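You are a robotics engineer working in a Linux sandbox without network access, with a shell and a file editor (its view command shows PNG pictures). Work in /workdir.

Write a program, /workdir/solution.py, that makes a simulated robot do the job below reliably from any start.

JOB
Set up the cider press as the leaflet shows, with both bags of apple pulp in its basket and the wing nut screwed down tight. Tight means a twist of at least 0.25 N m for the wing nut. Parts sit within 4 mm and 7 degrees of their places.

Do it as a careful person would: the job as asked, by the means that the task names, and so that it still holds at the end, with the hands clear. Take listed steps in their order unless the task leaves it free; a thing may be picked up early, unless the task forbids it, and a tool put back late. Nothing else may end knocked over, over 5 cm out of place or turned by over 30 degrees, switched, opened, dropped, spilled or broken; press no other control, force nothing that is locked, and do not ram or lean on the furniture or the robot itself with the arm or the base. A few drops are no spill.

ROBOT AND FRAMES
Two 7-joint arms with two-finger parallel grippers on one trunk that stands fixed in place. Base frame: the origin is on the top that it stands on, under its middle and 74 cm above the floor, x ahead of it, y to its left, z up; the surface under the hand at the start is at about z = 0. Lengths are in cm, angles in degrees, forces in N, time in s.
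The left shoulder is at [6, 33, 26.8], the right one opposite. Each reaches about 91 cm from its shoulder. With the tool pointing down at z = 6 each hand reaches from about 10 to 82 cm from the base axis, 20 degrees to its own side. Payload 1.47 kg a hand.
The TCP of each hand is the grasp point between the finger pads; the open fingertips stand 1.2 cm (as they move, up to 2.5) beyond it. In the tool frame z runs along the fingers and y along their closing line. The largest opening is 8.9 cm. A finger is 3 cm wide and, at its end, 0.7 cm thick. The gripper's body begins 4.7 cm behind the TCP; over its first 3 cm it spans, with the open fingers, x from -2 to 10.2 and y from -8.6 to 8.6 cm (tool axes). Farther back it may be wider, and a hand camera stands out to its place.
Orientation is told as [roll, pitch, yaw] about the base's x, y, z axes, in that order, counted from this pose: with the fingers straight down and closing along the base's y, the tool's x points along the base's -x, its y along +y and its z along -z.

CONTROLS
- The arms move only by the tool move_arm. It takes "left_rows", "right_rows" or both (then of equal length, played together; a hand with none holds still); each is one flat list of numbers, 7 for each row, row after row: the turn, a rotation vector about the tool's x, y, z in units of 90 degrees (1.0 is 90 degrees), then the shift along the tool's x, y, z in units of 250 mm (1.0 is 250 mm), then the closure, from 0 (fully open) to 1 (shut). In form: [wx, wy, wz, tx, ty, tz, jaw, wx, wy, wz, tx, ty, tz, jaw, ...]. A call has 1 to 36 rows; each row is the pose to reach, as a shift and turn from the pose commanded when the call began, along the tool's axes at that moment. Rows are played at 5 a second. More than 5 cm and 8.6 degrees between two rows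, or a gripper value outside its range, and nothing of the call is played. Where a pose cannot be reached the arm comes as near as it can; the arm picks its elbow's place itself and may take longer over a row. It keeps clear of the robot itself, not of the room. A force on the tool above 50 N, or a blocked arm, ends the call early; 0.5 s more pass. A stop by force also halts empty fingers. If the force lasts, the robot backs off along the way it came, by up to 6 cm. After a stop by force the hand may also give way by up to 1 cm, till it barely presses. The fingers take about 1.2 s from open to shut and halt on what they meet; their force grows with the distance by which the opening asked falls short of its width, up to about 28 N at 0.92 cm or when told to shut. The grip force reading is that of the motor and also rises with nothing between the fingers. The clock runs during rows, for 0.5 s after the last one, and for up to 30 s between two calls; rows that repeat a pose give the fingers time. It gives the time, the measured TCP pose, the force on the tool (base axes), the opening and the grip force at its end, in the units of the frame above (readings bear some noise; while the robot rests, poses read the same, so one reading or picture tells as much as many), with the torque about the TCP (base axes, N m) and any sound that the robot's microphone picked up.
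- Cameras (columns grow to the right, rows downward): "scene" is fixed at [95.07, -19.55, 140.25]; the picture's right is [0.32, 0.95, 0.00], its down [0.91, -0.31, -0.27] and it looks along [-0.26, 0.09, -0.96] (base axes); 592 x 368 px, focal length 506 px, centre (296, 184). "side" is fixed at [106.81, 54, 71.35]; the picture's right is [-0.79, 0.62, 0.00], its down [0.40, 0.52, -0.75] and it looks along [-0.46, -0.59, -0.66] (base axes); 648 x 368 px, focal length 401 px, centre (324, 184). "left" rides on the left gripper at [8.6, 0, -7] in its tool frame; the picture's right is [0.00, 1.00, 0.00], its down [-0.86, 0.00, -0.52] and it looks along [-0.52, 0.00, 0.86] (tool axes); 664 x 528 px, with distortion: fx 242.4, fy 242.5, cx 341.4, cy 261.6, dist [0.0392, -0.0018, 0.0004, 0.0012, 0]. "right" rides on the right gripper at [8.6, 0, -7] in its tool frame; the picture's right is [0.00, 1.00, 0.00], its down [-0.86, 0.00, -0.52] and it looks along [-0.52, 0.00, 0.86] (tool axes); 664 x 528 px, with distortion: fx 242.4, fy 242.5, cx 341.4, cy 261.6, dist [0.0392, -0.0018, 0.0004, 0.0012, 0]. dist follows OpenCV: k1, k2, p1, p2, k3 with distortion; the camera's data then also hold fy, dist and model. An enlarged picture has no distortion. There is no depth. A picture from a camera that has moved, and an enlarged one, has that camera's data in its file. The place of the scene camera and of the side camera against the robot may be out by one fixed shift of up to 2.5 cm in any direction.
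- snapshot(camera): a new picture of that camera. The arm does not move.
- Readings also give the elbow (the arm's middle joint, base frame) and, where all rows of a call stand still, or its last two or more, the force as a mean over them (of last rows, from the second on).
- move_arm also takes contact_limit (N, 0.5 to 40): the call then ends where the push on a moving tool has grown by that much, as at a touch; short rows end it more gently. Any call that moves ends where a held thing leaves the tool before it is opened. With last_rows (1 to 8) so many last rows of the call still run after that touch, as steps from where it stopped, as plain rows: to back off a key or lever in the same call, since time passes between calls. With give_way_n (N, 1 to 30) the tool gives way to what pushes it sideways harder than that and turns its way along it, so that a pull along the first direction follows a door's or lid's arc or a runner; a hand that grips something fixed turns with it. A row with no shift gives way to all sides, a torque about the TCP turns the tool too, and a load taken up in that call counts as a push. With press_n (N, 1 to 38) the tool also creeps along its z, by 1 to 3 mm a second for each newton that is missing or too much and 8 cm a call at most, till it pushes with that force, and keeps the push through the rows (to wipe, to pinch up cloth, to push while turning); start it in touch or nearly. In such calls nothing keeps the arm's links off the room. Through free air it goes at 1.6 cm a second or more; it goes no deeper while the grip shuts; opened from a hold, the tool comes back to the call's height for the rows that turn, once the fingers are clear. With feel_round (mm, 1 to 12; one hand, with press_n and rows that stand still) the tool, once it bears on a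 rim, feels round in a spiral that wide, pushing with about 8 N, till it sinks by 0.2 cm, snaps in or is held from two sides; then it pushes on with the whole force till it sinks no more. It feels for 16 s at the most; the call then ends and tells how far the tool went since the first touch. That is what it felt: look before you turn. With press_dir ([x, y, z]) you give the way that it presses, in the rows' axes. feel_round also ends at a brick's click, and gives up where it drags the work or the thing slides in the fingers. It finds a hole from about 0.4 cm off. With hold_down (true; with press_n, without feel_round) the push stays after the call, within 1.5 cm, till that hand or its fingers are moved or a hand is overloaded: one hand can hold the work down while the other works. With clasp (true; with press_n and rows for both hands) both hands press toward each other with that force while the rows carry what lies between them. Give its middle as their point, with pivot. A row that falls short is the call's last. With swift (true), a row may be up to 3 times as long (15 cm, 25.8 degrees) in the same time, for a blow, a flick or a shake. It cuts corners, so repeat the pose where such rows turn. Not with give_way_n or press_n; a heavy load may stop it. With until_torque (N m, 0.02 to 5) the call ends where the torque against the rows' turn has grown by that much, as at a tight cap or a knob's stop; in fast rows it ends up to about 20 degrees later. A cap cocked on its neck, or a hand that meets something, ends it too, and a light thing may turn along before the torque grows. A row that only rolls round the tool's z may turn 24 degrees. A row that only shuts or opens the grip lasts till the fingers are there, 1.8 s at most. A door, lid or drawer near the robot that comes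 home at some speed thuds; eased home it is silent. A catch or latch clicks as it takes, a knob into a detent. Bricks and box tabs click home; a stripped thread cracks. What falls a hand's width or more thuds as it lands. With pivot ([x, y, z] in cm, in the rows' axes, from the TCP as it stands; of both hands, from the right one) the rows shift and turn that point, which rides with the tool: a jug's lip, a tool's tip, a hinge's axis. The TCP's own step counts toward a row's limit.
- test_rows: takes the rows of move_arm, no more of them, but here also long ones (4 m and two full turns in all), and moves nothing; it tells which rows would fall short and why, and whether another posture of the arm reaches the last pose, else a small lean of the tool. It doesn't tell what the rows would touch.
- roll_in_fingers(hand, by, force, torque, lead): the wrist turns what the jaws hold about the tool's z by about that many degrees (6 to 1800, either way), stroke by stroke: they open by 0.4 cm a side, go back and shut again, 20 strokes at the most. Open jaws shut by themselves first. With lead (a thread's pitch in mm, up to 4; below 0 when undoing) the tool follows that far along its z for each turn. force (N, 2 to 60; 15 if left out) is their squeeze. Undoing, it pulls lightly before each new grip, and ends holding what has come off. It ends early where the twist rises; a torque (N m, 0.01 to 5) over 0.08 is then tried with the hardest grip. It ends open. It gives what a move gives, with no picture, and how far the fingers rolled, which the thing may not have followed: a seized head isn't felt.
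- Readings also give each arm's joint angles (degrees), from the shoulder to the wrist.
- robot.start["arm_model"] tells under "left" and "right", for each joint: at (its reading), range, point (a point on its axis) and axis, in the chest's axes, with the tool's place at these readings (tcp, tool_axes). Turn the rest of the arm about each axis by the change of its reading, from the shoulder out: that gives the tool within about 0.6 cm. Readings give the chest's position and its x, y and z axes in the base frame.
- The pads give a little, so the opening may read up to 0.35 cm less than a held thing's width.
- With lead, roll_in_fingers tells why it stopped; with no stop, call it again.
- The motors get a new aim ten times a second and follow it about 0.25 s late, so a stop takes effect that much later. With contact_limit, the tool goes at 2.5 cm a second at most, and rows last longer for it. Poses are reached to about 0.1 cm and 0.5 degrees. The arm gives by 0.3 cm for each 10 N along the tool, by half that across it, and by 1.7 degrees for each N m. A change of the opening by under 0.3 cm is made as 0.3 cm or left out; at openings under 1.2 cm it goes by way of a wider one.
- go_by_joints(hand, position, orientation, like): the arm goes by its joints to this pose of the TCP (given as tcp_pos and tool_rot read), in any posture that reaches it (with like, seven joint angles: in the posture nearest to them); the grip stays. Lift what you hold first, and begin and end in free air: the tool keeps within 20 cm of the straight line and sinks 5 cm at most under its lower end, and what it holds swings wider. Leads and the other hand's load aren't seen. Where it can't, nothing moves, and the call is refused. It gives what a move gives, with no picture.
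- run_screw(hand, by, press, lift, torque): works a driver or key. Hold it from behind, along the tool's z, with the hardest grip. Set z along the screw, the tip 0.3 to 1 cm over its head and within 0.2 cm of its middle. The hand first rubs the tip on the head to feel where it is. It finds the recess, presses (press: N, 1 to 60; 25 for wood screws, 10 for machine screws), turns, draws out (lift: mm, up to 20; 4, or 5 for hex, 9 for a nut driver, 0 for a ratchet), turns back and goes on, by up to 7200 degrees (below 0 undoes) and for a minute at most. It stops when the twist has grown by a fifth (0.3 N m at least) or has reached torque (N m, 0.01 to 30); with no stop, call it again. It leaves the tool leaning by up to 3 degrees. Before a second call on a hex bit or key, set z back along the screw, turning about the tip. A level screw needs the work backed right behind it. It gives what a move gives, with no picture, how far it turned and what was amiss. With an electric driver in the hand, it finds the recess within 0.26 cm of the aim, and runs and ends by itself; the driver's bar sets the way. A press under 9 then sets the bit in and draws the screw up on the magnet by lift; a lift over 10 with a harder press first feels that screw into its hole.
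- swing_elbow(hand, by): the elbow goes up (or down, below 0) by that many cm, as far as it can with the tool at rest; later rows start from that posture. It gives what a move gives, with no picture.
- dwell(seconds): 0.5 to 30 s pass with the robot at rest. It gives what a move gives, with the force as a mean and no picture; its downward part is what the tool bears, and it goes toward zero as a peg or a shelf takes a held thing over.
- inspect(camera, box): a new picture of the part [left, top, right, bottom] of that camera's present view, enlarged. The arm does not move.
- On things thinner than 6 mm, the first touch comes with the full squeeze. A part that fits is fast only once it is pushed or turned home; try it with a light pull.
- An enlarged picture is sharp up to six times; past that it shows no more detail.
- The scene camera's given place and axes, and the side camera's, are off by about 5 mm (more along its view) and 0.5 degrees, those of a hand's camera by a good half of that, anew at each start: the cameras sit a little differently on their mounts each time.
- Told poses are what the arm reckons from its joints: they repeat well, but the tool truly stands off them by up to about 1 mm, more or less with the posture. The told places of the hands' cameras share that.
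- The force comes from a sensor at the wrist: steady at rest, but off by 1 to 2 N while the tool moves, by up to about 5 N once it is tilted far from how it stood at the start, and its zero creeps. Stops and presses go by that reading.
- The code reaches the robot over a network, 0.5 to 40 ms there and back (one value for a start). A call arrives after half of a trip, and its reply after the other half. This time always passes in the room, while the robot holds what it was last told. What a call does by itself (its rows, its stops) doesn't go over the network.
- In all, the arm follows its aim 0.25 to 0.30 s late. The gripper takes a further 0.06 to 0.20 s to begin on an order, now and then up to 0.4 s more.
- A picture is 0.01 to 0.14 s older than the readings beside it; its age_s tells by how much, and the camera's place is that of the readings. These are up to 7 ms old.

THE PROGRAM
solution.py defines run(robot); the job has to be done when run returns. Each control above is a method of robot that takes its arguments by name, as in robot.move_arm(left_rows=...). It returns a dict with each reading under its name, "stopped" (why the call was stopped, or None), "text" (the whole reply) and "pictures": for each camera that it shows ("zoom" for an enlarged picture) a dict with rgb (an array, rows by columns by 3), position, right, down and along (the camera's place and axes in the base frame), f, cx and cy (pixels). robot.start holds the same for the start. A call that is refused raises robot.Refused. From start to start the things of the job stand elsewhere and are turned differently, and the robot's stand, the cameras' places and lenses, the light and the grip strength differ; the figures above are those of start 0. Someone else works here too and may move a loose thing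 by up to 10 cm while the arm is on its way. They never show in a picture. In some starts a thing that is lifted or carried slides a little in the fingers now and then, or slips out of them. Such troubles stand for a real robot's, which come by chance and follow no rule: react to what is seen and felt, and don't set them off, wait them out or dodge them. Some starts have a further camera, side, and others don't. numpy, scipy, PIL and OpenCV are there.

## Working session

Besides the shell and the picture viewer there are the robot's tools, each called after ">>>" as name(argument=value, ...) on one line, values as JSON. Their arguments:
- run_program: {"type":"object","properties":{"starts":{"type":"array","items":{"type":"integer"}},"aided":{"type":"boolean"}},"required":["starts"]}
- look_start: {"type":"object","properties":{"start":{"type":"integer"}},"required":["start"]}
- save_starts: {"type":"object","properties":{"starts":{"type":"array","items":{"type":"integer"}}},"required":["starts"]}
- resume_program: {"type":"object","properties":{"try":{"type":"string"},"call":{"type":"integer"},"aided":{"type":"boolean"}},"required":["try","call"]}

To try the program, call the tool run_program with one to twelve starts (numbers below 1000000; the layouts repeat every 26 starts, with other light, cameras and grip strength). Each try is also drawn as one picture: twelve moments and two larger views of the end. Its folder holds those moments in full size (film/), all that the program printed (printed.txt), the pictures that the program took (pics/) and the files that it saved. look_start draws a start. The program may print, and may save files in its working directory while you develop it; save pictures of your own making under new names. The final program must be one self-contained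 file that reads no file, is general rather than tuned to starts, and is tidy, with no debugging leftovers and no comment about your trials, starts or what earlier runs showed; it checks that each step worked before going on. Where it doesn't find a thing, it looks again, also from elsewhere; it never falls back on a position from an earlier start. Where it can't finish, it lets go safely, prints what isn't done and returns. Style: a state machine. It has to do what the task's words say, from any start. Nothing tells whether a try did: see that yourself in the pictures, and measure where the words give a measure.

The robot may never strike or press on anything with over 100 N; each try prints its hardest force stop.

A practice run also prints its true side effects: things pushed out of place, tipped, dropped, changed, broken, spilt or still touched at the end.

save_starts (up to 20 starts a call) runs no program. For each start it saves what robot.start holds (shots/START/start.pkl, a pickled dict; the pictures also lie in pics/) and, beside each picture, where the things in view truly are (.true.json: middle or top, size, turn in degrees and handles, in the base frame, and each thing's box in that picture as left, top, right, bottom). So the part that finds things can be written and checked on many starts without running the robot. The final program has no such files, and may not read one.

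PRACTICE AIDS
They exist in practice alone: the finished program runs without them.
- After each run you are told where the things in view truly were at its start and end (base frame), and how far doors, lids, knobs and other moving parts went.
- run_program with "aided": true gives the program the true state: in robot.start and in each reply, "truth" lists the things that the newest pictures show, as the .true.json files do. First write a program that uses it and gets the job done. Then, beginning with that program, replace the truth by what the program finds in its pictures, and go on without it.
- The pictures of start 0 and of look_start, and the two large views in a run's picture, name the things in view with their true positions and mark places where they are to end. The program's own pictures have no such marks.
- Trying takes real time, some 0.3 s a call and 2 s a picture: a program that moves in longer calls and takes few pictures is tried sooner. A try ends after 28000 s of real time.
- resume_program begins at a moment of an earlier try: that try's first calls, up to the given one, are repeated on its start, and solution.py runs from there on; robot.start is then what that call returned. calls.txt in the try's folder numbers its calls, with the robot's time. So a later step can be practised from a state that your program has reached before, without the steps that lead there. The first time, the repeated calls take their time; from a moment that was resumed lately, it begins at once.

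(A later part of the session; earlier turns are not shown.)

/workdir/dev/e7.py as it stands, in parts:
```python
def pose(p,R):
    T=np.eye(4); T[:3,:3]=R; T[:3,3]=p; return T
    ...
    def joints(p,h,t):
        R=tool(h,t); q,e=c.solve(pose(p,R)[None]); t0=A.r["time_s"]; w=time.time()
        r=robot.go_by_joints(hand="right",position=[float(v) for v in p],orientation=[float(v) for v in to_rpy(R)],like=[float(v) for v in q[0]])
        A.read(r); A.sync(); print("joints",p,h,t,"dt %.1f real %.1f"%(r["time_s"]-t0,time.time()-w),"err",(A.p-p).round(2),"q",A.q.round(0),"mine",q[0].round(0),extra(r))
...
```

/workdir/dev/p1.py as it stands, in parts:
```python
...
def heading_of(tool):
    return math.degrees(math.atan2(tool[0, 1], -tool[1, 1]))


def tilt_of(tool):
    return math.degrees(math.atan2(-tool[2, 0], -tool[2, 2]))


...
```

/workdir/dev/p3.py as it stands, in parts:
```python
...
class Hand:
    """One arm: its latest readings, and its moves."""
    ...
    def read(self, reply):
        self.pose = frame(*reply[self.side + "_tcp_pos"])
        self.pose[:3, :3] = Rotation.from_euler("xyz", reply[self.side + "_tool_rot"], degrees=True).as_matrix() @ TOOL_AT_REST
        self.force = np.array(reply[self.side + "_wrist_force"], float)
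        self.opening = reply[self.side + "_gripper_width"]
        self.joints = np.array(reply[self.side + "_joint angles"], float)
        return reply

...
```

```bash
cd /workdir && cat dev/p3.py
```

```text
# ---------------------------------------------------------------- the gripper and the room around it

def finger_reach(opening):
    """How far the fingertips stand beyond the TCP."""
    return math.sqrt(5.5 ** 2 - (opening / 2 - 0.89) ** 2) - 3.0


def gripper_bodies(opening):
    tip, half = finger_reach(opening), opening / 2
    knuckle = 5.3 + 0.39 * opening
    finger = [slab((-1.5, 1.5, half, half + 0.7, tip), (-1.5, 1.5, half, half + 0.7, tip - 4)),
              slab((-0.8, 0.8, half, half + 1.45, tip - 1), (-0.8, 0.8, half, half + 1.45, tip - 4)),
              slab((-1.45, 1.45, half + 0.2, half + 1.6, tip - 4), (-1.45, 1.45, half, half + 3.2, tip - 6.2)),
              slab((-0.7, 0.7, half + 1, half + 3, tip - 5.7), (-0.7, 0.7, half + 1, knuckle, tip - 6.8)),
              slab((-0.7, 0.7, 4, knuckle, tip - 6.8), (-0.7, 0.7, 4, knuckle, tip - 9))]
    return finger + [body * [1, -1, 1] for body in finger] + [
        slab((-2, 2.8, -5.2, 5.2, -4.7), (-3.7, 3.8, -5.2, 5.2, -15)),
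        slab((-3.8, 3.8, -5.5, 5.5, -15), (-4.5, 4.5, -5.5, 5.5, -24)),
        slab((-5.6, -3.2, -1.5, 1.5, -8.3), (-5.6, -3.2, -1.5, 1.5, -12)),
        slab((9.2, 9.9, -1.5, 1.5, -6.6), (7.4, 11.2, -1.5, 1.5, -8.2)),
        slab((7.5, 11.1, -1.5, 1.5, -8.2), (3.5, 5.5, -0.6, 0.6, -12.5))]


@lru_cache(maxsize=None)
def gripper_skin(opening):
    """Points all over the outside of the gripper, in the tool frame."""
    skin = []
    for corners in gripper_bodies(opening):
        shares = [np.linspace(0, 1, 2 + int(np.linalg.norm(np.diff(corners, axis=k), axis=3).max() / 1.1)) for k in range(3)]
        grid = np.stack(np.meshgrid(*shares), -1).reshape(-1, 3)
        grid = grid[((grid == 0) | (grid == 1)).any(1)]
        weights = np.stack([1 - grid, grid], 2)
        skin.append(np.einsum("na,nb,nc,abcd->nd", weights[:, 0], weights[:, 1], weights[:, 2], corners))
    return np.concatenate(skin)


class Relief:
    """Height map of what stands on the table. The hand comes and goes vertically, so this tells what it meets."""
    CELL = 0.2
    CORNER = np.array([-25.0, -100.0])

    def __init__(self, bodies):
        self.heights = np.zeros((700, 1000), np.float32)
        self.grown = {}
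        for body in sorted(bodies, key=lambda body: body[:, 2].max()):
            cells = np.round((body[:, :2] - self.CORNER) / self.CELL * 16).astype(np.int32)[:, ::-1]
            cv2.fillConvexPoly(self.heights, cv2.convexHull(cells.copy()), float(body[:, 2].max()), shift=4)

    def headroom(self, points, margin):
        """Least height of each set of points over anything within `margin` of them."""
        if margin not in self.grown:
            size = 2 * round(margin / self.CELL) + 1
            self.grown[margin] = cv2.dilate(self.heights, cv2.getStructuringElement(cv2.MORPH_ELLIPSE, (size, size)))
        cells = np.round((points[..., :2] - self.CORNER) / self.CELL).astype(int)
        cells = np.clip(cells, 0, np.array(self.heights.shape) - 1)
        return (points[..., 2] - self.grown[margin][cells[..., 0], cells[..., 1]]).min(-1)

    def crowding(self, poses, opening):
        """A cost for each tool pose that grows as things come near the gripper; infinite where they touch."""
        skin = gripper_skin(round(opening, 1))
        fingers, rest = moved(poses, skin[skin[:, 2] > -1.6]), moved(poses, skin[skin[:, 2] <= -1.6])
        cost = np.zeros(len(poses))
        for margin, price in ((0.0, np.inf), (0.2, 6), (0.4, 3), (0.8, 1.5), (1.4, 0.7), (2.2, 0.3)):
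            tight = (self.headroom(fingers, margin) < 0.05) | (self.headroom(rest, margin) < 0.2 + 0.6 * margin)
            cost[tight] += price
        return cost


# ---------------------------------------------------------------- the arms

def spin(axis, angle):
    """Rotation matrices about one unit axis, for an array of angles in radians."""
    k = np.array([[0, -axis[2], axis[1]], [axis[2], 0, -axis[0]], [-axis[1], axis[0], 0]])
    return np.eye(3) + np.sin(angle)[:, None, None] * k + (1 - np.cos(angle))[:, None, None] * (k @ k)


class Chain:
    """Kinematics of one arm, for many postures at once."""

    def __init__(self, start, side):
        model, chest = start["arm_model"][side], np.array(start["chest axes"], float)
        self.at = np.array(model["at"], float)
        self.range = np.array(model["range"], float)
        self.points = np.array(model["point"]) @ chest + start["chest position"]
        self.axes = np.array(model["axis"]) @ chest
        self.axes /= np.linalg.norm(self.axes, axis=1, keepdims=True)
        self.tcp = np.array(model["tcp"]) @ chest + start["chest position"]
        self.tool = (np.array(model["tool_axes"]) @ chest).T
        self.shoulder = self.points[0]
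        self.sense = np.sign(self.axes[0, 2])

    def forward(self, q):
        turn, shift = np.tile(np.eye(3), (len(q), 1, 1)), np.zeros((len(q), 3))
        points, axes = [], []
        for j in range(7):
            points.append(turn @ self.points[j] + shift)
            axes.append(turn @ self.axes[j])
            turn = turn @ spin(self.axes[j], np.radians(q[:, j] - self.at[j]))
            shift = points[-1] - turn @ self.points[j]
        return turn @ self.tcp + shift, turn @ self.tool, np.stack(points, 1), np.stack(axes, 1)

    def solve(self, poses):
        """Elbow-up joint angles for tool poses, with each one's remaining error in cm."""
        pos, rot = poses[:, :3, 3], poses[:, :3, :3]
        out = pos - 24 * rot[:, :, 2] - self.shoulder
        bearing = np.degrees(np.arctan2(out[:, 1], out[:, 0]))
        facing = np.degrees(np.arctan2(rot[:, 1, 1], rot[:, 0, 1])) + 90
        q = np.tile([0.0, 10, 0, 110, 0, 70, 0], (len(pos), 1))
        q[:, 0], q[:, 6] = self.sense * bearing, -self.sense * wrap(facing - bearing)
        free = [0, 1, 3, 4, 5, 6]
        for _ in range(18):
            p, r, points, axes = self.forward(q)
            error = np.c_[pos - p, 10 * np.cross(r, rot, axis=1).sum(2)]
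            jac = np.concatenate([np.cross(axes, p[:, None] - points), 20 * axes], 2)[:, free]
            step = np.linalg.solve(jac @ jac.transpose(0, 2, 1) + 2 * np.eye(6), jac @ error[..., None])[..., 0]
            q[:, free] += np.degrees(step * np.minimum(1, 0.5 / (np.abs(step).max(1, keepdims=True) + 1e-9)))
            q[:, 3] = np.maximum(q[:, 3], 22)
        q[:, 6] = wrap(q[:, 6])
        return q, np.linalg.norm(error, axis=1)


class Hand:
    """One arm: its latest readings, and its moves."""

    def __init__(self, robot, side):
        self.robot, self.side = robot, side
        self.chain = Chain(robot.start, side)
        self.read(robot.start)
        self.closure = 1 - min(1.0, self.opening / FULL_OPENING)

    def read(self, reply):
        self.pose = frame(*reply[self.side + "_tcp_pos"])
        self.pose[:3, :3] = Rotation.from_euler("xyz", reply[self.side + "_tool_rot"], degrees=True).as_matrix() @ TOOL_AT_REST
        self.force = np.array(reply[self.side + "_wrist_force"], float)
        self.opening = reply[self.side + "_gripper_width"]
        self.joints = np.array(reply[self.side + "_joint angles"], float)
        return reply

    def play(self, poses, **guards):
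        """Go through the poses in one call; tells why it was stopped, or None."""
        rows = []
        for step in inverse(self.pose) @ np.array(poses):
            rows += [*Rotation.from_matrix(step[:3, :3]).as_rotvec() / (math.pi / 2), *step[:3, 3] / 25, self.closure]
        return self.read(self.robot.move_arm(**{self.side + "_rows": [float(v) for v in rows]}, **guards))["stopped"]

    def set_opening(self, opening, rows=2):
        self.closure = 1 - opening / FULL_OPENING
        self.play([self.pose] * rows)

    def follow(self, waypoints, pace=4.0):
        """Travel along the waypoints, gathering speed and losing it gently; `pace` is in cm a row."""
        for _ in range(6):
            route = [self.pose] + list(waypoints)
            marks = np.cumsum([0] + [max(gap / pace, turn / 7.5, 1e-6) for gap, turn in map(apart, route, route[1:])])
            count = math.ceil(marks[-1]) + (2 if marks[-1] > 0.5 else 0)
            speeds = np.minimum(1, np.minimum(np.arange(1, count + 1), np.arange(count, 0, -1)) / 3)
            shares = np.interp(np.cumsum(speeds)[:36] / speeds.sum() * marks[-1], marks, np.arange(len(route)))
            legs = np.minimum(shares.astype(int), len(route) - 2)
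            poses = [between(route[k], route[k + 1], share - k) for k, share in zip(legs, shares)]
            stopped = self.play(poses)
            if stopped:
                raise Trouble(f"the {self.side} arm was stopped: {stopped}")
            gap, turn = apart(self.pose, poses[-1])
            if gap > 1.0 or turn > 4:
                raise Trouble(f"the {self.side} arm fell short by {gap:.1f} cm and {turn:.0f} degrees")
            if count <= 36:
                return
            waypoints = route[legs[-1] + 1:]

    def settle(self, goal, pace=3.0):
        """Go straight to a pose, and trim what is left of the way."""
        for _ in range(3):
            gap, turn = apart(self.pose, goal)
            if gap < 0.07 and turn < 0.5:
                break
            self.follow([goal], pace)

    def feel(self, goal, limit=5.0, pace=0.5):
        """Go straight to a pose slowly; True if something was touched on the way."""
        start = self.pose
        legs = math.ceil(apart(start, goal)[0] / 7 + 1e-6)
        for leg in range(1, legs + 1):
            end = between(start, goal, leg / legs)
            gap, turn = apart(self.pose, end)
            count = min(36, math.ceil(max(gap / pace, turn / 3) + 1e-6))
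            if self.play([between(self.pose, end, k / count) for k in range(1, count + 1)], contact_limit=limit):
                return True
        if apart(self.pose, goal)[0] > 0.6:
            raise Trouble(f"the {self.side} arm fell short")
        return False

    def unfold(self, goal):
        """Go to a pose by the joints, into the posture with the elbow straight above the arm."""
        like, _ = self.chain.solve(goal[None])
        orientation = Rotation.from_matrix(goal[:3, :3] @ TOOL_AT_REST).as_euler("xyz", degrees=True)
        self.read(self.robot.go_by_joints(hand=self.side, position=goal[:3, 3].tolist(), orientation=orientation.tolist(),
                                          like=like[0].tolist()))

    def strain(self, poses, relief):
        """A cost for each tool pose that grows toward the arm's limits; infinite beyond them or where a link meets something."""
        joints, error = self.chain.solve(poses)
        room = np.minimum(joints - self.chain.range[:, 0], self.chain.range[:, 1] - joints).min(1)
        points = self.chain.forward(joints)[2]
        links = np.concatenate([points[:, [a]] + np.linspace(0, 1, 7)[:, None] * (points[:, [b]] - points[:, [a]])
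                                for a, b in ((3, 4), (4, 6))], 1)
        cost = np.clip(22 - room, 0, None) / 8 + np.clip(60 - joints[:, 3], 0, None) / 12
        return np.where((error > 0.1) | (room < 4) | (relief.headroom(links, 6.0) < 6), np.inf, cost)

    def flight(self, start, goal, relief, outline):
        """Poses that rise from `start`, swing about the shoulder over everything, and end above `goal`.

        `outline` holds the points of the gripper and its load. Gives None where the arm cannot follow.
        """
        shoulder = self.chain.shoulder
        ends = []
        for pose in (start, goal):
            out = pose[:3, 3] - shoulder
            bearing = math.degrees(math.atan2(out[1], out[0]))
            roll = -self.chain.sense * self.chain.solve(pose[None])[0][0, 6]
            ends.append([math.hypot(*out[:2]), bearing, roll + wrap(heading_of(pose) - bearing - roll), tilt_of(pose), pose[2, 3]])
        a, b = np.array(ends)
        count = 2 + int(max(np.linalg.norm(goal[:2, 3] - start[:2, 3]) / 1.5, np.abs(b - a)[2:4].max() / 7))
        poses = np.array([tool_frame([*shoulder[:2] + arc(radius, bearing, bearing, 1)[0], z], bearing + roll, tilt)
                          for radius, bearing, roll, tilt, z in np.linspace(a, b, count)])
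        least = poses[:, 2, 3] + np.maximum(0, 2.0 - relief.headroom(moved(poses, outline), 3.0))
        poses[:, 2, 3] = np.minimum(np.maximum.accumulate(least), np.maximum.accumulate(least[::-1])[::-1])
        poses[:, 2, 3] = [max(z - 1.2 * abs(k - n) for n, z in enumerate(poses[:, 2, 3])) for k in range(count)]
        return list(poses) if np.isfinite(self.strain(poses, relief)).all() else None
```

```bash
cd /workdir && cat dev/p5.py dev/truth.py dev/x1.py; tail -20 runs/022_start10/calls.txt
```

```text
# ---------------------------------------------------------------- how each part is held and where it goes

@dataclass
class Kind:
    seats: list          # x, y, z and yaw of its places in the press frame
    symmetry: int        # how many turns about the upright leave it the same
    grips: list          # (cost, tool pose in the part's frame)
    width: float         # between the pads
    spread: float        # opening to go down over it
    release: float       # opening to let go of it
    aside: float = 0.0   # how far from the spindle it is kept on the way down
    drop: float = 0.0    # height over its place from which it has to be let go


def grips(x, y, low, heading, tilts, width, depth):
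    """Tool poses that put a point `depth` behind the fingertips over x, y, with the pads' lowest corner at `low`."""
    found, tip = [], finger_reach(width)
    for tilt in tilts:
        pose = tool_frame([x, y, low], heading, tilt)
        pose[:2, 3] -= (tip - depth) * pose[:2, 2]
        pose[2, 3] += tip * abs(pose[2, 2]) + 1.5 * abs(pose[2, 0])
        found.append((abs(tilt - tilts[0]) / 8, pose))
    return found


ANY_TURN = 24
UPRIGHT = (0, -10, 10, -20, 20, -30, 30)
KINDS = {
    "drain plate": Kind([(0, 0, 4.5, 0)], ANY_TURN, grips(0.24, 0, 0.7, 0, (37, 42), 2.6, 1.2), 2.6, 4.6, 3.6),
    "basket half": Kind([(0, 0, 4.5, 0), (0, 0, 4.5, 180)], 1,
                        [g for s in (1, -1) for g in grips(6.3, 0, 6.1, 90 * s, (-22, 22), 1.2, 2.0)], 1.2, 3.2, 2.3, aside=1.0),
    "staple": Kind([(0, 8, 11.3, 0), (0, -8, 11.3, 0)], 2, grips(0, 0, 2.8, 0, UPRIGHT, 0.8, 0.7), 0.8, 2.4, 1.8, drop=0.6),
    "bag": Kind([(0, 0, 5.1, 0), (0, 0, 5.1, 180)], 1,
                [g for s in (1, -1) for g in grips(2.8, 3.3 * s, 5.6, 90 * s, (0, 10, 20), 4.8, 0.7)], 4.8, 7.0, 6.0, drop=4.1),
    "half-moon plate": Kind([(0, 0, 12.1, 0), (0, 0, 12.1, 180)], 1,
                            [g for s in (1, -1) for g in grips(3, 2.1 * s, 1.4, 90 * s, (15, 25), 1.5, 0.8)
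                             + grips(3, -2.1 * s, 1.4, 90 * s, (-22, -32), 1.5, 0.8)], 1.5, 3.2, 2.2, drop=1.2),
    "block": Kind([(0, 2.4, 14.9, 0), (0, -2.4, 14.9, 0)], 2,
                  grips(2.8, 0, 1.0, 0, (0, 10, 20), 2.6, 0.8) + grips(-2.8, 0, 1.0, 0, (-12, -20, -30), 2.6, 0.8), 2.6, 4.2, 3.2, aside=0.6),
    "thrust plate": Kind([(0, 0, 17.5, 0)], ANY_TURN, grips(0, 0, 0.75, 0, UPRIGHT, 2.9, 0.7), 2.9, 4.8, 3.9),
    "washer": Kind([(0, 0, 19.5, 0)], ANY_TURN, grips(0, 0, -0.35, 0, UPRIGHT[:5], 3.4, 0.55), 3.4, 5.2, 4.4),
    "wing nut": Kind([(0, 0, 19.9, 0)], 2, grips(0, 0, 1.9, 0, UPRIGHT, 3.2, 0.7), 3.2, 5.0, 4.2),
}


@dataclass(eq=False)
class Thing:
    name: str
    pose: np.ndarray
    seat: tuple = None

    def bodies(self):
        return [moved(self.pose, body) for body in SHAPES[self.name].bodies]


@dataclass
class Plan:
    hand: Hand
    grip: np.ndarray     # the tool in the part's frame
    seat: tuple
    place: np.ndarray    # the part in the press frame


def load_outline(name, held, opening):
    """Points of the gripper and of the part that it holds, in the tool frame."""
    return np.concatenate([gripper_skin(opening)] + [moved(held, body) for body in SHAPES[name].bodies])


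def make_plan(part, seats, pan, hands, relief):
    """The easiest way to take a part and bring it to one of the seats, with either hand."""
    kind = KINDS[part.name]
    turns = np.array([frame(yaw=360 * k / kind.symmetry) for k in range(kind.symmetry)])
    ends = [(seat, frame(*seat) @ frame(yaw=yaw)) for seat in seats
            for yaw in np.arange(0, 360, 360 / (ANY_TURN if part.name == "wing nut" else kind.symmetry))]
    options = []
    for cost, grip in kind.grips:
        takes = part.pose @ turns @ grip
        puts = pan.pose @ np.array([raised(place, kind.drop) for _, place in ends]) @ grip
        above = raised(puts, SPINDLE_TOP + 2 - seats[0][2] - kind.drop)
        take_room, put_room = relief.crowding(takes, kind.spread), relief.crowding(puts, kind.release)
        for hand in hands:
            take = take_room + np.maximum(hand.strain(takes, relief), hand.strain(raised(takes, 7), relief))
            put = put_room + np.maximum(hand.strain(puts, relief), hand.strain(above, relief))
            way = np.linalg.norm(takes[0, :2, 3] - hand.chain.shoulder[:2]) / 25
            for i in np.argsort(take)[:3]:
                for j in np.argsort(put)[:3]:
                    swing = abs(wrap(heading_of(takes[i]) - heading_of(puts[j]))) / 180
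                    options.append((cost + take[i] + put[j] + way + swing, Plan(hand, turns[i] @ grip, *ends[j]), takes[i], above[j]))
    for cost, plan, take, over in sorted(options, key=lambda option: option[0])[:40]:
        if np.isfinite(cost) and plan.hand.flight(take, over, relief, load_outline(part.name, inverse(plan.grip), kind.width)):
            print("   plan", part.name, plan.hand.side, "cost %.1f" % cost, "take h %.0f t %.0f" % (heading_of(take), tilt_of(take)), "put h %.0f" % heading_of(over), plan.seat)
            return plan
    raise Trouble(f"neither hand can take the {part.name} to its place")


# ---- dev only: poses from the practice aid
TRUE_NAMES={"press pan":("pan",-90,0.45),"drain plate":("drain plate",0,0),"basket half":("basket half",90,3.55),"lock staple":("staple",-90,0),
 "apple pulp bag":("bag",90,2.95),"half-moon plate":("half-moon plate",90,2.95),"press block":("block",-90,0),"thrust plate":("thrust plate",0,0),
 "brass washer":("washer",-90,0),"wing nut":("wing nut",0,0),"press leaflet":("leaflet",-90,0)}
def true_things(truth):
    out=[]
    for t in truth:
        if t["name"] not in TRUE_NAMES: continue
        n,dy,off=TRUE_NAMES[t["name"]]
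        z=0 if n in("pan","leaflet") else t["centre"][2]-t["size"][2]/2
        th=Thing(n,frame(*t["centre"][:2],z,t["yaw"]+dy)@frame(-off)); th.tilt=t["tilt"]; out.append(th)
    return out
def with_holders(ts):
    return ts+[Thing(t.name+" holder",t.pose.copy()) for t in ts if t.name in("staple","washer") and t.pose[2,3]<3]
def start_truth(i):
    import json,pickle
    s=pickle.load(open(f'/workdir/shots/{i}/start.pkl','rb')); seen={}
    for c in s['pictures']:
        for t in json.load(open(f'/workdir/shots/{i}/pics/000_{c}.true.json'))['things']: seen[(t['name'],tuple(t['centre']))]=t
    return s,true_things(seen.values())
import pickle
LOG=[]
def run(robot):
    hands=[Hand(robot,"left"),Hand(robot,"right")]
    for _ in range(5):
        try: return attempt(robot,hands)
        except Trouble as e:
            print("TROUBLE",e)
            if "left the tool" not in str(e): raise
            for h in hands:
                if h.opening<8 and h.pose[2,3]<28: h.set_opening(5); h.follow([raised(h.pose,10)])
def attempt(robot,hands):
    def keep(tag,r,key,h=None):
        LOG.append(dict(tag=tag,cam=r["pictures"][key],truth=r["truth"],tool=None if h is None else h.pose.copy(),opening=None if h is None else h.opening)); return r
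    def own(h,tag): return keep(tag,robot.snapshot(camera=h.side),h.side,h)
    def zoom(name,P,rad,tag):
        cam=CAMS[name]; d=np.array(P)-cam["position"]; z=d@cam["along"]; u=cam["cx"]+cam["f"]*(d@cam["right"])/z; v=cam["cy"]+cam["f"]*(d@cam["down"])/z; r=rad*cam["f"]/z
        H,W=cam["rgb"].shape[:2]; box=[int(max(0,u-r*W/H)),int(max(0,v-r)),int(min(W,u+r*W/H)),int(min(H,v+r))]
        return keep(tag,robot.inspect(camera=name,box=box),"zoom")
    CAMS={n:robot.snapshot(camera=n)["pictures"][n] for n in ("scene","side")}
    def parkpose(h):
        s=1 if h.side=="left" else -1
        return tool_frame([*h.chain.shoulder[:2]+arc(34,8*s,8*s,1)[0],50],8*s)
    for h in hands if robot.start["time_s"]<1 else []:
        h.closure=0; h.follow([raised(h.pose,max(0,38-h.pose[2,3]))]); h.unfold(parkpose(h))
    r=keep("survey",robot.snapshot(camera="scene"),"scene")
    seen={(t["name"],tuple(t["centre"])):t for t in r["truth"]+robot.snapshot(camera="side")["truth"]}
    ts=with_holders(true_things(seen.values())); ts.append(Thing("leaflet",frame(21.3,6.5,0,-7))); pan=[t for t in ts if t.name=="pan"][0]; pan.pose=pan.pose@frame(0.02,0.07)
    for t in ts:
        if t.name in KINDS and t.pose[2,3]>3.5 and np.linalg.norm((t.pose-pan.pose)[:2,3])<9:
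            t.seat=min(KINDS[t.name].seats,key=lambda s:apart(pan.pose@frame(*s),t.pose)[0]+(apart(pan.pose@frame(*s),t.pose)[1]/20 if KINDS[t.name].symmetry==1 else 0))
    def report(r,tag):
        T=true_things(r["truth"]); out=[]
        P=([t for t in T if t.name=="pan"]+[pan])[0]
        for t in T:
            rel=inverse(P.pose)@t.pose
            if t.name!="pan" and np.linalg.norm(rel[:2,3])<10: out.append("%s(%.2f %.2f %.1f y%.0f t%d)"%(t.name[:5],*rel[:3,3],yaw_of(rel),t.tilt))
        print("  ",tag,"pan d%.2f"%apart(P.pose,pan.pose)[0]," ".join(out)); return T
    def fly(h,goal,relief,outline,pace=4):
        if abs(h.joints[2])>25:
            q=h.joints; p=h.pose; r=h.read(robot.swing_elbow(hand=h.side,by=15)); print("   swing",q.round(0),"->",h.joints.round(0),"tool moved %.2f %.1f"%apart(p,h.pose),r["text"].split("\n")[0][:80])
        way=h.flight(h.pose,goal,relief,outline)
        if way is None: raise Trouble("no way")
        h.follow(way+[goal],pace)
    last=hands[0]
    try:
      for name,kind in KINDS.items():
        if name in SKIP: continue
        while True:
            seats=[x for x in kind.seats if not any(t.name==name and t.seat==x for t in ts)]
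            if not seats: break
            part=[t for t in ts if t.name==name and t.seat is None][0]
            relief=Relief([b for t in ts if t is not part for b in t.bodies()])
            plan=make_plan(part,seats,pan,hands,relief); h=plan.hand
            full=Relief([b for t in ts for b in t.bodies()])
            if last and last is not h: fly(last,parkpose(last),full,gripper_skin(5.0))
            last=h
            h.closure=1-kind.spread/FULL_OPENING
            fly(h,raised(part.pose@plan.grip,7),full,gripper_skin(kind.spread))
            r=own(h,name+" pre")
            c=[t for t in true_things(r["truth"]) if t.name==name]
            if c:
                c=min(c,key=lambda t:apart(t.pose,part.pose)[0])
                if apart(c.pose,part.pose)[0]>0.3: print("   MOVED",apart(c.pose,part.pose)); part.pose=c.pose; continue
            take=part.pose@plan.grip
            h.settle(raised(take,3.5))
            if h.feel(take): print("   HIT on take",h.pose[:3,3]-take[:3,3])
            h.set_opening(0,1); w=h.opening
            held=inverse(h.pose)@part.pose
            h.follow([raised(h.pose,4)],2); own(h,name+" lifted")
            place=pan.pose@plan.place; out=np.r_[plan.seat[:2],0] if plan.seat[1] else frame(yaw=plan.seat[3])[:3,0]; out=pan.pose[:3,:3]@out/np.linalg.norm(out)
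            top=SPINDLE_TOP+1.2-plan.seat[2] if name!="staple" else 4.5
            put=place@inverse(held); over=frame(*out*kind.aside)@raised(put,top)
            fly(h,over,relief,load_outline(name,held,kind.width),3); h.settle(over)
            print("   w %.2f -> %.2f"%(w,h.opening),"F",h.force); r=own(h,name+" over")
            c=[t for t in true_things(r["truth"]) if t.name==name and apart(t.pose,h.pose@held)[0]<3]
            if c:
                err=(c[0].pose-h.pose@held)[:3,3]; print("   in hand err",err.round(2),"tilt",c[0].tilt)
                if np.linalg.norm(err)>0.3: put=frame(*-err)@put; h.settle(frame(*-err)@over)
            if kind.aside:
                if h.feel(frame(*out*kind.aside)@raised(put,3.0 if name=="basket half" else 0.8)): print("   HIT aside")
                h.settle(raised(put,3.0 if name=="basket half" else 0.8),0.5)
            hit=h.feel(raised(put,kind.drop if kind.drop else -0.5),4)
            print("   down hit",hit,"left",(h.pose-put)[:3,3].round(2),"F",h.force)
            own(h,name+" down")
            if name=="wing nut": zoom("side",pan.pose[:3,3]+[0,0,16],13,name+" down"); return
            h.set_opening(kind.release,3)
            h.follow([raised(h.pose,3)],1.5); h.follow([raised(h.pose,max(2,26-h.pose[2,3]))])
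            part.pose=place; part.seat=plan.seat
            own(h,name+" done"); report(zoom("side",pan.pose[:3,3]+[0,0,13],15,name+" done"),"done")
    finally:
        pickle.dump(LOG,open("views.pkl","wb"))
SKIP=()
292 396.1 s snapshot
293 397.7 s move_arm
294 399.1 s move_arm
295 399.8 s move_arm
296 399.8 s snapshot
297 399.8 s inspect
298 403.8 s move_arm
299 403.9 s snapshot
300 405.2 s move_arm
301 406.0 s move_arm
302 408.2 s move_arm
303 409.5 s move_arm
304 410.9 s move_arm
305 410.9 s snapshot
306 415.1 s move_arm
307 415.9 s move_arm
308 415.9 s snapshot
309 417.9 s move_arm
310 417.9 s snapshot
311 417.9 s inspect
```

```bash
cd /workdir && cat > dev/x5.py <<'E'
def run(robot):
    h=Hand(robot,"left") if "left_tcp_pos" in robot.start else None
    h.closure=1
    def rep(tag,r):
        if "left_tcp_pos" in r: h.read(r)
        T=[t for t in r.get("truth",[]) if t["name"]=="wing nut"]
        print(tag,"|",r["text"].split("\n")[0][:300],"| tcp",h.pose[:3,3].round(2),"hd %.0f tilt %.0f"%(heading_of(h.pose),tilt_of(h.pose)),"w",h.opening,"F",h.force,"T",r.get("left_wrist_torque"),"q7",h.joints[6],[(t["centre"],t["yaw"],t["tilt"]) for t in T])
    def look(tag): rep(tag,robot.snapshot(camera="side"))
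    look("start")
    r=robot.roll_in_fingers(hand="left",by=180,force=15,torque=0.4,lead=3); print(r["text"]); rep("r1",r); look("a")
    r=robot.roll_in_fingers(hand="left",by=360,force=15,torque=0.4,lead=3); rep("r2",r); look("b")
    r=robot.roll_in_fingers(hand="left",by=1800,force=15,torque=0.4,lead=3); print(r["text"]); rep("r3",r); look("c")
E
cat dev/p1.py dev/p2.py dev/p3.py dev/p5.py dev/truth.py dev/x5.py > solution.py; cat dev/xb.py; cat dev/x4.py | head -8
```

```text
class Bare(Hand):
    def __init__(s,robot,side,closure):
        s.robot,s.side=robot,side; s.read(robot.start); s.closure=closure
PAN=frame(54.5,1.7,0,2)@frame(-0.45)
def rep(r,tag,only=None):
    out=[]
    for t in true_things(r["truth"]):
        rel=inverse(PAN)@t.pose
        if t.name!="pan" and np.linalg.norm(rel[:2,3])<10 and (only is None or t.name in only): out.append("%s(%.2f %.2f %.1f y%.0f t%d)"%(t.name[:5],*rel[:3,3],yaw_of(rel),t.tilt))
    print("  ",tag," ".join(out))
def run(robot):
    h=Hand(robot,"left"); AX=PAN@frame(0.02,0.07)
    rel=Relief(Thing("pan",AX).bodies()+Thing("basket half",AX@frame(z=4.5)).bodies()+Thing("basket half",AX@frame(z=4.5,yaw=180)).bodies()+Thing("bag",frame(57,22,.4,180)).bodies())
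    for k,(x,seatyaw,sg) in enumerate(((44.6,180,-1),(54.1,0,-1))):
        y,tilt,low,d,s,lean=VAR[k]
        g=grips(2.9,y*sg,low,90*sg,(tilt,),5.0,0.7)[0][1]
        part=frame(x,22,0.4,180)@frame(-2.95); take=part@g
        h.closure=1-7.2/8.88; h.follow(h.flight(h.pose,raised(take,4),rel,gripper_skin(7.2))+[raised(take,4)]); h.settle(take); h.set_opening(0,1); w=h.opening
```

>>> resume_program(try="022_start10", call=309, aided=true)

```text
start 10: the program ran to its end; ended at 426 s after 7 calls; force stops 1, the hardest at 85 N; side effects: none; picture: runs/023_start10/film.png
truly, at the start (base frame, cm): press pan middle [54.5, 1.7, 11.1], turned 92.0 degrees; drain plate middle [40.7, -19.7, 1.6], turned 93.0 degrees; basket half middle [40.6, -35.4, 5.4], turned 93.0 degrees; lock staple middle [62.0, -38.0, 2.7], turned 93.0 degrees; apple pulp bag middle [44.6, 22.0, 3.9], turned 90.0 degrees; half-moon plate middle [44.1, 38.0, 1.8], turned 90.0 degrees; press block middle [56.9, -21.8, 1.7], turned 93.0 degrees; basket half middle [51.1, -34.8, 5.4], turned 93.0 degrees; lock staple middle [61.6, -31.0, 2.7], turned 93.0 degrees; apple pulp bag middle [54.1, 22.0, 3.9], turned 90.0 degrees; half-moon plate middle [53.1, 38.0, 1.8], turned 90.0 degrees; press block middle [56.5, -15.8, 1.7], turned 93.0 degrees; thrust plate middle [64.8, 20.5, 1.4], turned 90.0 degrees; brass washer middle [64.8, 29.5, 1.4], turned 90.0 degrees; wing nut middle [64.5, 39.5, 2.0], turned 90.0 degrees; press leaflet middle [19.9, 5.7, 13.3], turned 87.0 degrees
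truly, at the end (base frame, cm): press pan middle [54.5, 1.7, 11.1], turned 92.0 degrees; drain plate middle [54.0, 1.8, 5.7], turned 174.0 degrees; basket half middle [50.6, 1.7, 9.5], turned 92.0 degrees; lock staple middle [54.4, -6.3, 13.4], turned 88.0 degrees; apple pulp bag middle [51.1, 2.1, 8.6], turned 91.0 degrees; half-moon plate middle [51.1, 1.5, 13.5], turned 93.0 degrees; press block middle [54.0, 4.1, 16.2], turned 92.0 degrees; basket half middle [57.8, 1.8, 9.5], turned -88.0 degrees; lock staple middle [53.9, 9.7, 13.4], turned 88.0 degrees; apple pulp bag middle [57.4, 2.1, 8.6], turned -81.0 degrees; half-moon plate middle [56.9, 2.0, 13.5], turned -87.0 degrees; press block middle [54.1, -0.6, 16.2], turned 92.0 degrees; thrust plate middle [53.9, 1.6, 18.5], turned 32.0 degrees; brass washer middle [54.0, 1.7, 19.7], turned 118.0 degrees; wing nut middle [64.5, 39.5, 2.0], turned 90.0 degrees; press leaflet middle [21.4, 6.5, 13.3], turned 82.0 degrees
5, 37.37]
left_tool_rot: [-0.2, -0.8, -75.8]
left_wrist_force: [0.2, 0.4, 0.0]
left_mean force: [0.33, 0.32, -0.04]
left_wrist_torque: [-0.07, 0.02, 0.01]
left_gripper_width: 0.0
left_grip_force: 21.9
left_joint angles: [34.7, 28.8, 2.8, 54.0, -0.6, 96.8, 141.3]
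left_elbow: [21.2, 22.09, 50.01]
right_tcp_pos: [39.52, -37.68, 49.96]
right_tool_rot: [-0.1, 0.0, 171.8]
right_wrist_force: [0.1, 0.6, -0.2]
right_mean force: [0.09, 0.55, -0.19]
right_wrist_torque: [-0.08, 0.01, 0.0]
right_gripper_width: 3.2
right_grip_force: 0.0
right_joint angles: [4.8, -17.7, -9.1, 88.7, -2.8, 108.7, 3.4]
right_elbow: [2.1, -34.21, 56.3]
chest position: [0.01, -0.01, 26.81]
chest axes: [[1.0, 0.0, 0.0], [0.0, 1.0, 0.0], [0.0, 0.0, 1.0]]
stops so far: 1, the hardest at 85 N
fingers rolled: 0.0
strokes: 0
stopped: the jaws are shut, and hold nothing
r1 | time_s: 422.0 | tcp [53.74 -2.5  37.37] hd 104 tilt 1 w 0.0 F [0.2 0.4 0. ] T [-0.07, 0.02, 0.01] q7 141.3 [([64.5, 39.5, 2.0], 90.0, 0)]
a | taken | tcp [53.74 -2.5  37.37] hd 104 tilt 1 w 0.0 F [0.2 0.4 0. ] T None q7 141.3 [([64.5, 39.5, 2.0], 90.0, 0)]
r2 | time_s: 424.1 | tcp [53.74 -2.51 37.37] hd 104 tilt 1 w 0.0 F [0.2 0.5 0. ] T [-0.08, 0.02, 0.0] q7 141.3 [([64.5, 39.5, 2.0], 90.0, 0)]
b | taken | tcp [53.74 -2.51 37.37] hd 104 tilt 1 w 0.0 F [0.2 0.5 0. ] T None q7 141.3 [([64.5, 39.5, 2.0], 90.0, 0)]
time_s: 426.2
left_tcp_pos: [53.74, -2.51, 37.37]
left_tool_rot: [-0.2, -0.8, -75.8]
left_wrist_force: [0.4, 0.2, 0.0]
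left_mean force: [0.29, 0.26, -0.04]
left_wrist_torque: [-0.04, 0.04, 0.0]
left_gripper_width: 0.0
left_grip_force: 21.8
left_joint angles: [34.7, 28.8, 2.8, 54.0, -0.6, 96.8, 141.3]
left_elbow: [21.2, 22.09, 50.01]
right_tcp_pos: [39.52, -37.68, 49.96]
right_tool_rot: [-0.1, 0.0, 171.8]
right_wrist_force: [0.1, 0.6, -0.3]
right_mean force: [0.1, 0.56, -0.25]
right_wrist_torque: [-0.08, 0.02, 0.0]
right_gripper_width: 3.2
right_grip_force: 0.0
right_joint angles: [4.8, -17.7, -9.1, 88.7, -2.8, 108.7, 3.4]
right_elbow: [2.1, -34.21, 56.3]
chest position: [0.01, -0.01, 26.81]
chest axes: [[1.0, 0.0, 0.0], [0.0, 1.0, 0.0], [0.0, 0.0, 1.0]]
stops so far: 1, the hardest at 85 N
fingers rolled: 0.0
strokes: 0
stopped: the jaws are shut, and hold nothing
r3 | time_s: 426.2 | tcp [53.74 -2.51 37.37] hd 104 tilt 1 w 0.0 F [0.4 0.2 0. ] T [-0.04, 0.04, 0.0] q7 141.3 [([64.5, 39.5, 2.0], 90.0, 0)]
c | taken | tcp [53.74 -2.51 37.37] hd 104 tilt 1 w 0.0 F [0.4 0.2 0. ] T None q7 141.3 [([64.5, 39.5, 2.0], 90.0, 0)]
```

```bash
cd /workdir && sed -e 's/if name=="wing nut": zoom.*/if name=="wing nut": return screw(robot,h)/' dev/x1.py > dev/x6.py && cat >> dev/x6.py <<'E'
def screw(robot,h):
    s=h.side
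    def rep(tag,r):
        if s+"_tcp_pos" in r: h.read(r)
        T=[t for t in r.get("truth",[]) if t["name"]=="wing nut"]
        print(tag,"|",{k:v for k,v in r.items() if k in("stopped","time_s","fingers rolled","strokes")},"| tcp",h.pose[:3,3].round(2),"hd %.0f tilt %.0f"%(heading_of(h.pose),tilt_of(h.pose)),"w",h.opening,"F",h.force,"T",r.get(s+"_wrist_torque"),"q7",h.joints[6],[(t["centre"],t["yaw"],t["tilt"]) for t in T])
    def look(tag): rep(tag,robot.snapshot(camera="side"))
    look("start")
    r=robot.roll_in_fingers(hand=s,by=180,force=15,torque=0.4,lead=3); print(r["text"].split("chest axes")[1], list(r)); rep("r1",r); look("a")
    r=robot.roll_in_fingers(hand=s,by=360,force=15,torque=0.4,lead=3); rep("r2",r); look("b")
    r=robot.roll_in_fingers(hand=s,by=1800,force=15,torque=0.4,lead=3); print(r["text"].split("chest axes")[1]); rep("r3",r); look("c")
E
cat dev/p1.py dev/p2.py dev/p3.py dev/p5.py dev/truth.py dev/x6.py > solution.py
```

```text
(no output)
```

>>> resume_program(try="022_start10", call=309, aided=true)

```text
start 10: the program ran to its end; ended at 545 s after 24 calls; force stops 0; side effects: none; picture: runs/024_start10/film.png
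truly, at the start (base frame, cm): press pan middle [54.5, 1.7, 11.1], turned 92.0 degrees; drain plate middle [40.7, -19.7, 1.6], turned 93.0 degrees; basket half middle [40.6, -35.4, 5.4], turned 93.0 degrees; lock staple middle [62.0, -38.0, 2.7], turned 93.0 degrees; apple pulp bag middle [44.6, 22.0, 3.9], turned 90.0 degrees; half-moon plate middle [44.1, 38.0, 1.8], turned 90.0 degrees; press block middle [56.9, -21.8, 1.7], turned 93.0 degrees; basket half middle [51.1, -34.8, 5.4], turned 93.0 degrees; lock staple middle [61.6, -31.0, 2.7], turned 93.0 degrees; apple pulp bag middle [54.1, 22.0, 3.9], turned 90.0 degrees; half-moon plate middle [53.1, 38.0, 1.8], turned 90.0 degrees; press block middle [56.5, -15.8, 1.7], turned 93.0 degrees; thrust plate middle [64.8, 20.5, 1.4], turned 90.0 degrees; brass washer middle [64.8, 29.5, 1.4], turned 90.0 degrees; wing nut middle [64.5, 39.5, 2.0], turned 90.0 degrees; press leaflet middle [19.9, 5.7, 13.3], turned 87.0 degrees
truly, at the end (base frame, cm): press pan middle [54.5, 1.7, 11.1], turned 92.0 degrees; drain plate middle [54.0, 1.8, 5.7], turned 174.0 degrees; basket half middle [50.6, 1.7, 9.5], turned 92.0 degrees; lock staple middle [54.5, -6.3, 13.4], turned 88.0 degrees; apple pulp bag middle [51.1, 2.1, 8.6], turned 91.0 degrees; half-moon plate middle [51.1, 1.5, 13.5], turned 93.0 degrees; press block middle [54.0, 4.1, 16.2], turned 92.0 degrees; basket half middle [57.8, 1.8, 9.5], turned -88.0 degrees; lock staple middle [53.9, 9.7, 13.4], turned 88.0 degrees; apple pulp bag middle [57.4, 2.0, 8.6], turned -81.0 degrees; half-moon plate middle [57.0, 2.0, 13.5], turned -87.0 degrees; press block middle [54.2, -0.6, 16.2], turned 92.0 degrees; thrust plate middle [53.9, 1.6, 18.5], turned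 32.0 degrees; brass washer middle [54.0, 1.7, 19.7], turned 118.0 degrees; wing nut middle [54.0, 1.7, 21.8], turned -17.0 degrees; press leaflet middle [21.4, 6.5, 13.3], turned 82.0 degrees
   plan wing nut left cost 2.7 take h 90 t -0 put h 92 (0, 0, 19.9, 0)
   w 3.20 -> 3.20 F [ 0.2  0.4 -1.9]
   in hand err [-0.04 -0.13  0.01] tilt 0
   down hit True left [-0.06  0.02  1.08] F [ 0.5  0.2 -1.8]
start | {'stopped': None} | tcp [54.02  1.7  25.3 ] hd 92 tilt 0 w 3.2 F [ 0.5  0.2 -1.8] T None q7 125.2 [([54.0, 1.7, 22.6], 93.0, 0)]
: [[1.0, 0.0, 0.0], [0.0, 1.0, 0.0], [0.0, 0.0, 1.0]]
stops so far: 1, the hardest at 85 N
fingers rolled: 180.0
strokes: 2 ['stopped', 'text', 'time_s', 'left_tcp_pos', 'left_tool_rot', 'left_wrist_force', 'left_mean force', 'left_wrist_torque', 'left_gripper_width', 'left_grip_force', 'left_joint angles', 'left_elbow', 'right_tcp_pos', 'right_tool_rot', 'right_wrist_force', 'right_mean force', 'right_wrist_torque', 'right_gripper_width', 'right_grip_force', 'right_joint angles', 'right_elbow', 'chest position', 'chest axes', 'stops so far', 'fingers rolled', 'strokes', 'truth', 'pictures']
r1 | {'stopped': None, 'time_s': 447.5, 'fingers rolled': 180.0, 'strokes': 2} | tcp [54.13  1.76 25.19] hd -88 tilt -0 w 4.83 F [ 0.2  0.3 -0.1] T [-0.05, 0.01, 0.0] q7 -49.4 [([54.0, 1.7, 22.5], -87.0, 0)]
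a | {'stopped': None} | tcp [54.13  1.76 25.19] hd -88 tilt -0 w 4.83 F [ 0.2  0.3 -0.1] T None q7 -49.4 [([54.0, 1.7, 22.5], -87.0, 0)]
r2 | {'stopped': None, 'time_s': 477.4, 'fingers rolled': 360.0, 'strokes': 4} | tcp [54.04  1.78 24.97] hd -88 tilt 0 w 4.83 F [ 0.2  0.4 -0.1] T [-0.07, 0.01, 0.0] q7 -50.0 [([54.0, 1.7, 22.3], -87.0, 0)]
b | {'stopped': None} | tcp [54.04  1.78 24.97] hd -88 tilt 0 w 4.83 F [ 0.2  0.4 -0.1] T None q7 -50.0 [([54.0, 1.7, 22.3], -87.0, 0)]
: [[1.0, 0.0, 0.0], [0.0, 1.0, 0.0], [0.0, 0.0, 1.0]]
stops so far: 1, the hardest at 85 N
fingers rolled: 1010.0
strokes: 7
r3 | {'stopped': None, 'time_s': 544.5, 'fingers rolled': 1010.0, 'strokes': 7} | tcp [54.01  1.76 24.35] hd 162 tilt -1 w 4.83 F [0.4 0.1 0. ] T [-0.02, 0.04, -0.01] q7 -156.1 [([54.0, 1.7, 21.8], -17.0, 0)]
c | {'stopped': None} | tcp [54.01  1.76 24.35] hd 162 tilt -1 w 4.83 F [0.4 0.1 0. ] T None q7 -156.1 [([54.0, 1.7, 21.8], -17.0, 0)]
```

```bash
cd /workdir && tail -8 runs/024_start10/calls.txt && grep -n "stopped\|told" runs/024_start10/printed.txt | head -3; cat > dev/x5.py <<'E'
def run(robot):
    h=Hand(robot,"left"); s="left"
    def rep(tag,r):
        if s+"_tcp_pos" in r: h.read(r)
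        T=[t for t in r.get("truth",[]) if t["name"]=="wing nut"]
        print(tag,"|",{k:v for k,v in r.items() if k in("stopped","time_s","fingers rolled","strokes")},"| tcp",h.pose[:3,3].round(2),"hd %.0f tilt %.0f"%(heading_of(h.pose),tilt_of(h.pose)),"w",h.opening,"F",h.force,"T",r.get(s+"_wrist_torque"),"q7",h.joints[6],T)
    def look(tag): rep(tag,robot.snapshot(camera="side"))
    look("start")
    for k in range(2):
        r=robot.roll_in_fingers(hand=s,by=1800,force=15,torque=0.4,lead=2); print(r["text"].split("chest axes")[1], r["text"][:100]); rep("r",r); look("c")
E
cat dev/p1.py dev/p2.py dev/p3.py dev/p5.py dev/truth.py dev/x5.py > solution.py
```

```text
326 438.9 s snapshot
327 438.9 s snapshot
328 447.5 s roll_in_fingers
329 447.5 s snapshot
330 477.4 s roll_in_fingers
331 477.4 s snapshot
332 544.5 s roll_in_fingers
333 544.5 s snapshot
5:start | {'stopped': None} | tcp [54.02  1.7  25.3 ] hd 92 tilt 0 w 3.2 F [ 0.5  0.2 -1.8] T None q7 125.2 [([54.0, 1.7, 22.6], 93.0, 0)]
9:strokes: 2 ['stopped', 'text', 'time_s', 'left_tcp_pos', 'left_tool_rot', 'left_wrist_force', 'left_mean force', 'left_wrist_torque', 'left_gripper_width', 'left_grip_force', 'left_joint angles', 'left_elbow', 'right_tcp_pos', 'right_tool_rot', 'right_wrist_force', 'right_mean force', 'right_wrist_torque', 'right_gripper_width', 'right_grip_force', 'right_joint angles', 'right_elbow', 'chest position', 'chest axes', 'stops so far', 'fingers rolled', 'strokes', 'truth', 'pictures']
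10:r1 | {'stopped': None, 'time_s': 447.5, 'fingers rolled': 180.0, 'strokes': 2} | tcp [54.13  1.76 25.19] hd -88 tilt -0 w 4.83 F [ 0.2  0.3 -0.1] T [-0.05, 0.01, 0.0] q7 -49.4 [([54.0, 1.7, 22.5], -87.0, 0)]
```

>>> resume_program(try="024_start10", call=332, aided=true)

```text
start 10: the program ran to its end; ended at 619 s after 5 calls; force stops 0; side effects: none; picture: runs/025_start10/film.png
truly, at the start (base frame, cm): press pan middle [54.5, 1.7, 11.1], turned 92.0 degrees; drain plate middle [40.7, -19.7, 1.6], turned 93.0 degrees; basket half middle [40.6, -35.4, 5.4], turned 93.0 degrees; lock staple middle [62.0, -38.0, 2.7], turned 93.0 degrees; apple pulp bag middle [44.6, 22.0, 3.9], turned 90.0 degrees; half-moon plate middle [44.1, 38.0, 1.8], turned 90.0 degrees; press block middle [56.9, -21.8, 1.7], turned 93.0 degrees; basket half middle [51.1, -34.8, 5.4], turned 93.0 degrees; lock staple middle [61.6, -31.0, 2.7], turned 93.0 degrees; apple pulp bag middle [54.1, 22.0, 3.9], turned 90.0 degrees; half-moon plate middle [53.1, 38.0, 1.8], turned 90.0 degrees; press block middle [56.5, -15.8, 1.7], turned 93.0 degrees; thrust plate middle [64.8, 20.5, 1.4], turned 90.0 degrees; brass washer middle [64.8, 29.5, 1.4], turned 90.0 degrees; wing nut middle [64.5, 39.5, 2.0], turned 90.0 degrees; press leaflet middle [19.9, 5.7, 13.3], turned 87.0 degrees
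truly, at the end (base frame, cm): press pan middle [54.5, 1.7, 11.1], turned 92.0 degrees; drain plate middle [54.0, 1.8, 5.7], turned 174.0 degrees; basket half middle [50.6, 1.7, 9.5], turned 92.0 degrees; lock staple middle [54.5, -6.3, 13.4], turned 88.0 degrees; apple pulp bag middle [51.1, 2.1, 8.6], turned 91.0 degrees; half-moon plate middle [51.1, 1.5, 13.5], turned 93.0 degrees; press block middle [54.0, 4.1, 16.2], turned 92.0 degrees; basket half middle [57.8, 1.7, 9.5], turned -88.0 degrees; lock staple middle [53.9, 9.7, 13.4], turned 88.0 degrees; apple pulp bag middle [57.4, 2.0, 8.6], turned -81.0 degrees; half-moon plate middle [57.0, 2.0, 13.5], turned -87.0 degrees; press block middle [54.2, -0.6, 16.2], turned 92.0 degrees; thrust plate middle [53.9, 1.6, 18.5], turned 32.0 degrees; brass washer middle [54.0, 1.7, 19.7], turned 118.0 degrees; wing nut middle [54.0, 1.7, 21.5], turned 58.0 degrees; press leaflet middle [21.4, 6.5, 13.3], turned 82.0 degrees
start | {'stopped': None} | tcp [54.03  1.79 24.36] hd 162 tilt -1 w 4.83 F [0.4 0.1 0. ] T None q7 -156.1 [{'name': 'wing nut', 'centre': [54.0, 1.7, 21.8], 'size': [10.8, 3.2, 3.2], 'yaw': -17.0, 'tilt': 0, 'foot_top_z': [20.2, 23.4]}]
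: [[1.0, 0.0, 0.0], [0.0, 1.0, 0.0], [0.0, 0.0, 1.0]]
stops so far: 1, the hardest at 85 N
fingers rolled: 688.0
strokes: 6
stopped: the twist at the wrist rose to the torque asked for time_s: 606.4
left_tcp_pos: [54.04, 1.76, 24.0]
left_tool_rot: [0.7, 0.3, 70.0]
left_wrist_force: [0
r | {'stopped': 'the twist at the wrist rose to the torque asked for', 'time_s': 606.4, 'fingers rolled': 688.0, 'strokes': 6} | tcp [54.04  1.76 24.  ] hd -110 tilt -0 w 4.88 F [0.4 0.2 0.1] T [-0.02, 0.05, -0.01] q7 -71.5 [{'name': 'wing nut', 'centre': [54.0, 1.7, 21.5], 'size': [10.8, 3.2, 3.2], 'yaw': 58.0, 'tilt': 0, 'foot_top_z': [19.9, 23.1]}]
c | {'stopped': None} | tcp [54.04  1.76 24.  ] hd -110 tilt -0 w 4.88 F [0.4 0.2 0.1] T None q7 -71.5 [{'name': 'wing nut', 'centre': [54.0, 1.7, 21.5], 'size': [10.8, 3.2, 3.2], 'yaw': 58.0, 'tilt': 0, 'foot_top_z': [19.9, 23.1]}]
: [[1.0, 0.0, 0.0], [0.0, 1.0, 0.0], [0.0, 0.0, 1.0]]
stops so far: 1, the hardest at 85 N
fingers rolled: 0.0
strokes: 2
stopped: the twist at the wrist rose to the torque asked for time_s: 619.1
left_tcp_pos: [54.01, 1.72, 23.98]
left_tool_rot: [0.5, 0.3, 67.8]
left_wrist_force: [
r | {'stopped': 'the twist at the wrist rose to the torque asked for', 'time_s': 619.1, 'fingers rolled': 0.0, 'strokes': 2} | tcp [54.01  1.72 23.98] hd -112 tilt -0 w 4.8 F [0.6 0.1 0.1] T [-0.02, 0.07, -0.01] q7 -73.4 [{'name': 'wing nut', 'centre': [54.0, 1.7, 21.5], 'size': [10.8, 3.2, 3.2], 'yaw': 58.0, 'tilt': 0, 'foot_top_z': [19.9, 23.1]}]
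c | {'stopped': None} | tcp [54.01  1.72 23.98] hd -112 tilt -0 w 4.8 F [0.6 0.1 0.1] T None q7 -73.4 [{'name': 'wing nut', 'centre': [54.0, 1.7, 21.5], 'size': [10.8, 3.2, 3.2], 'yaw': 58.0, 'tilt': 0, 'foot_top_z': [19.9, 23.1]}]
```

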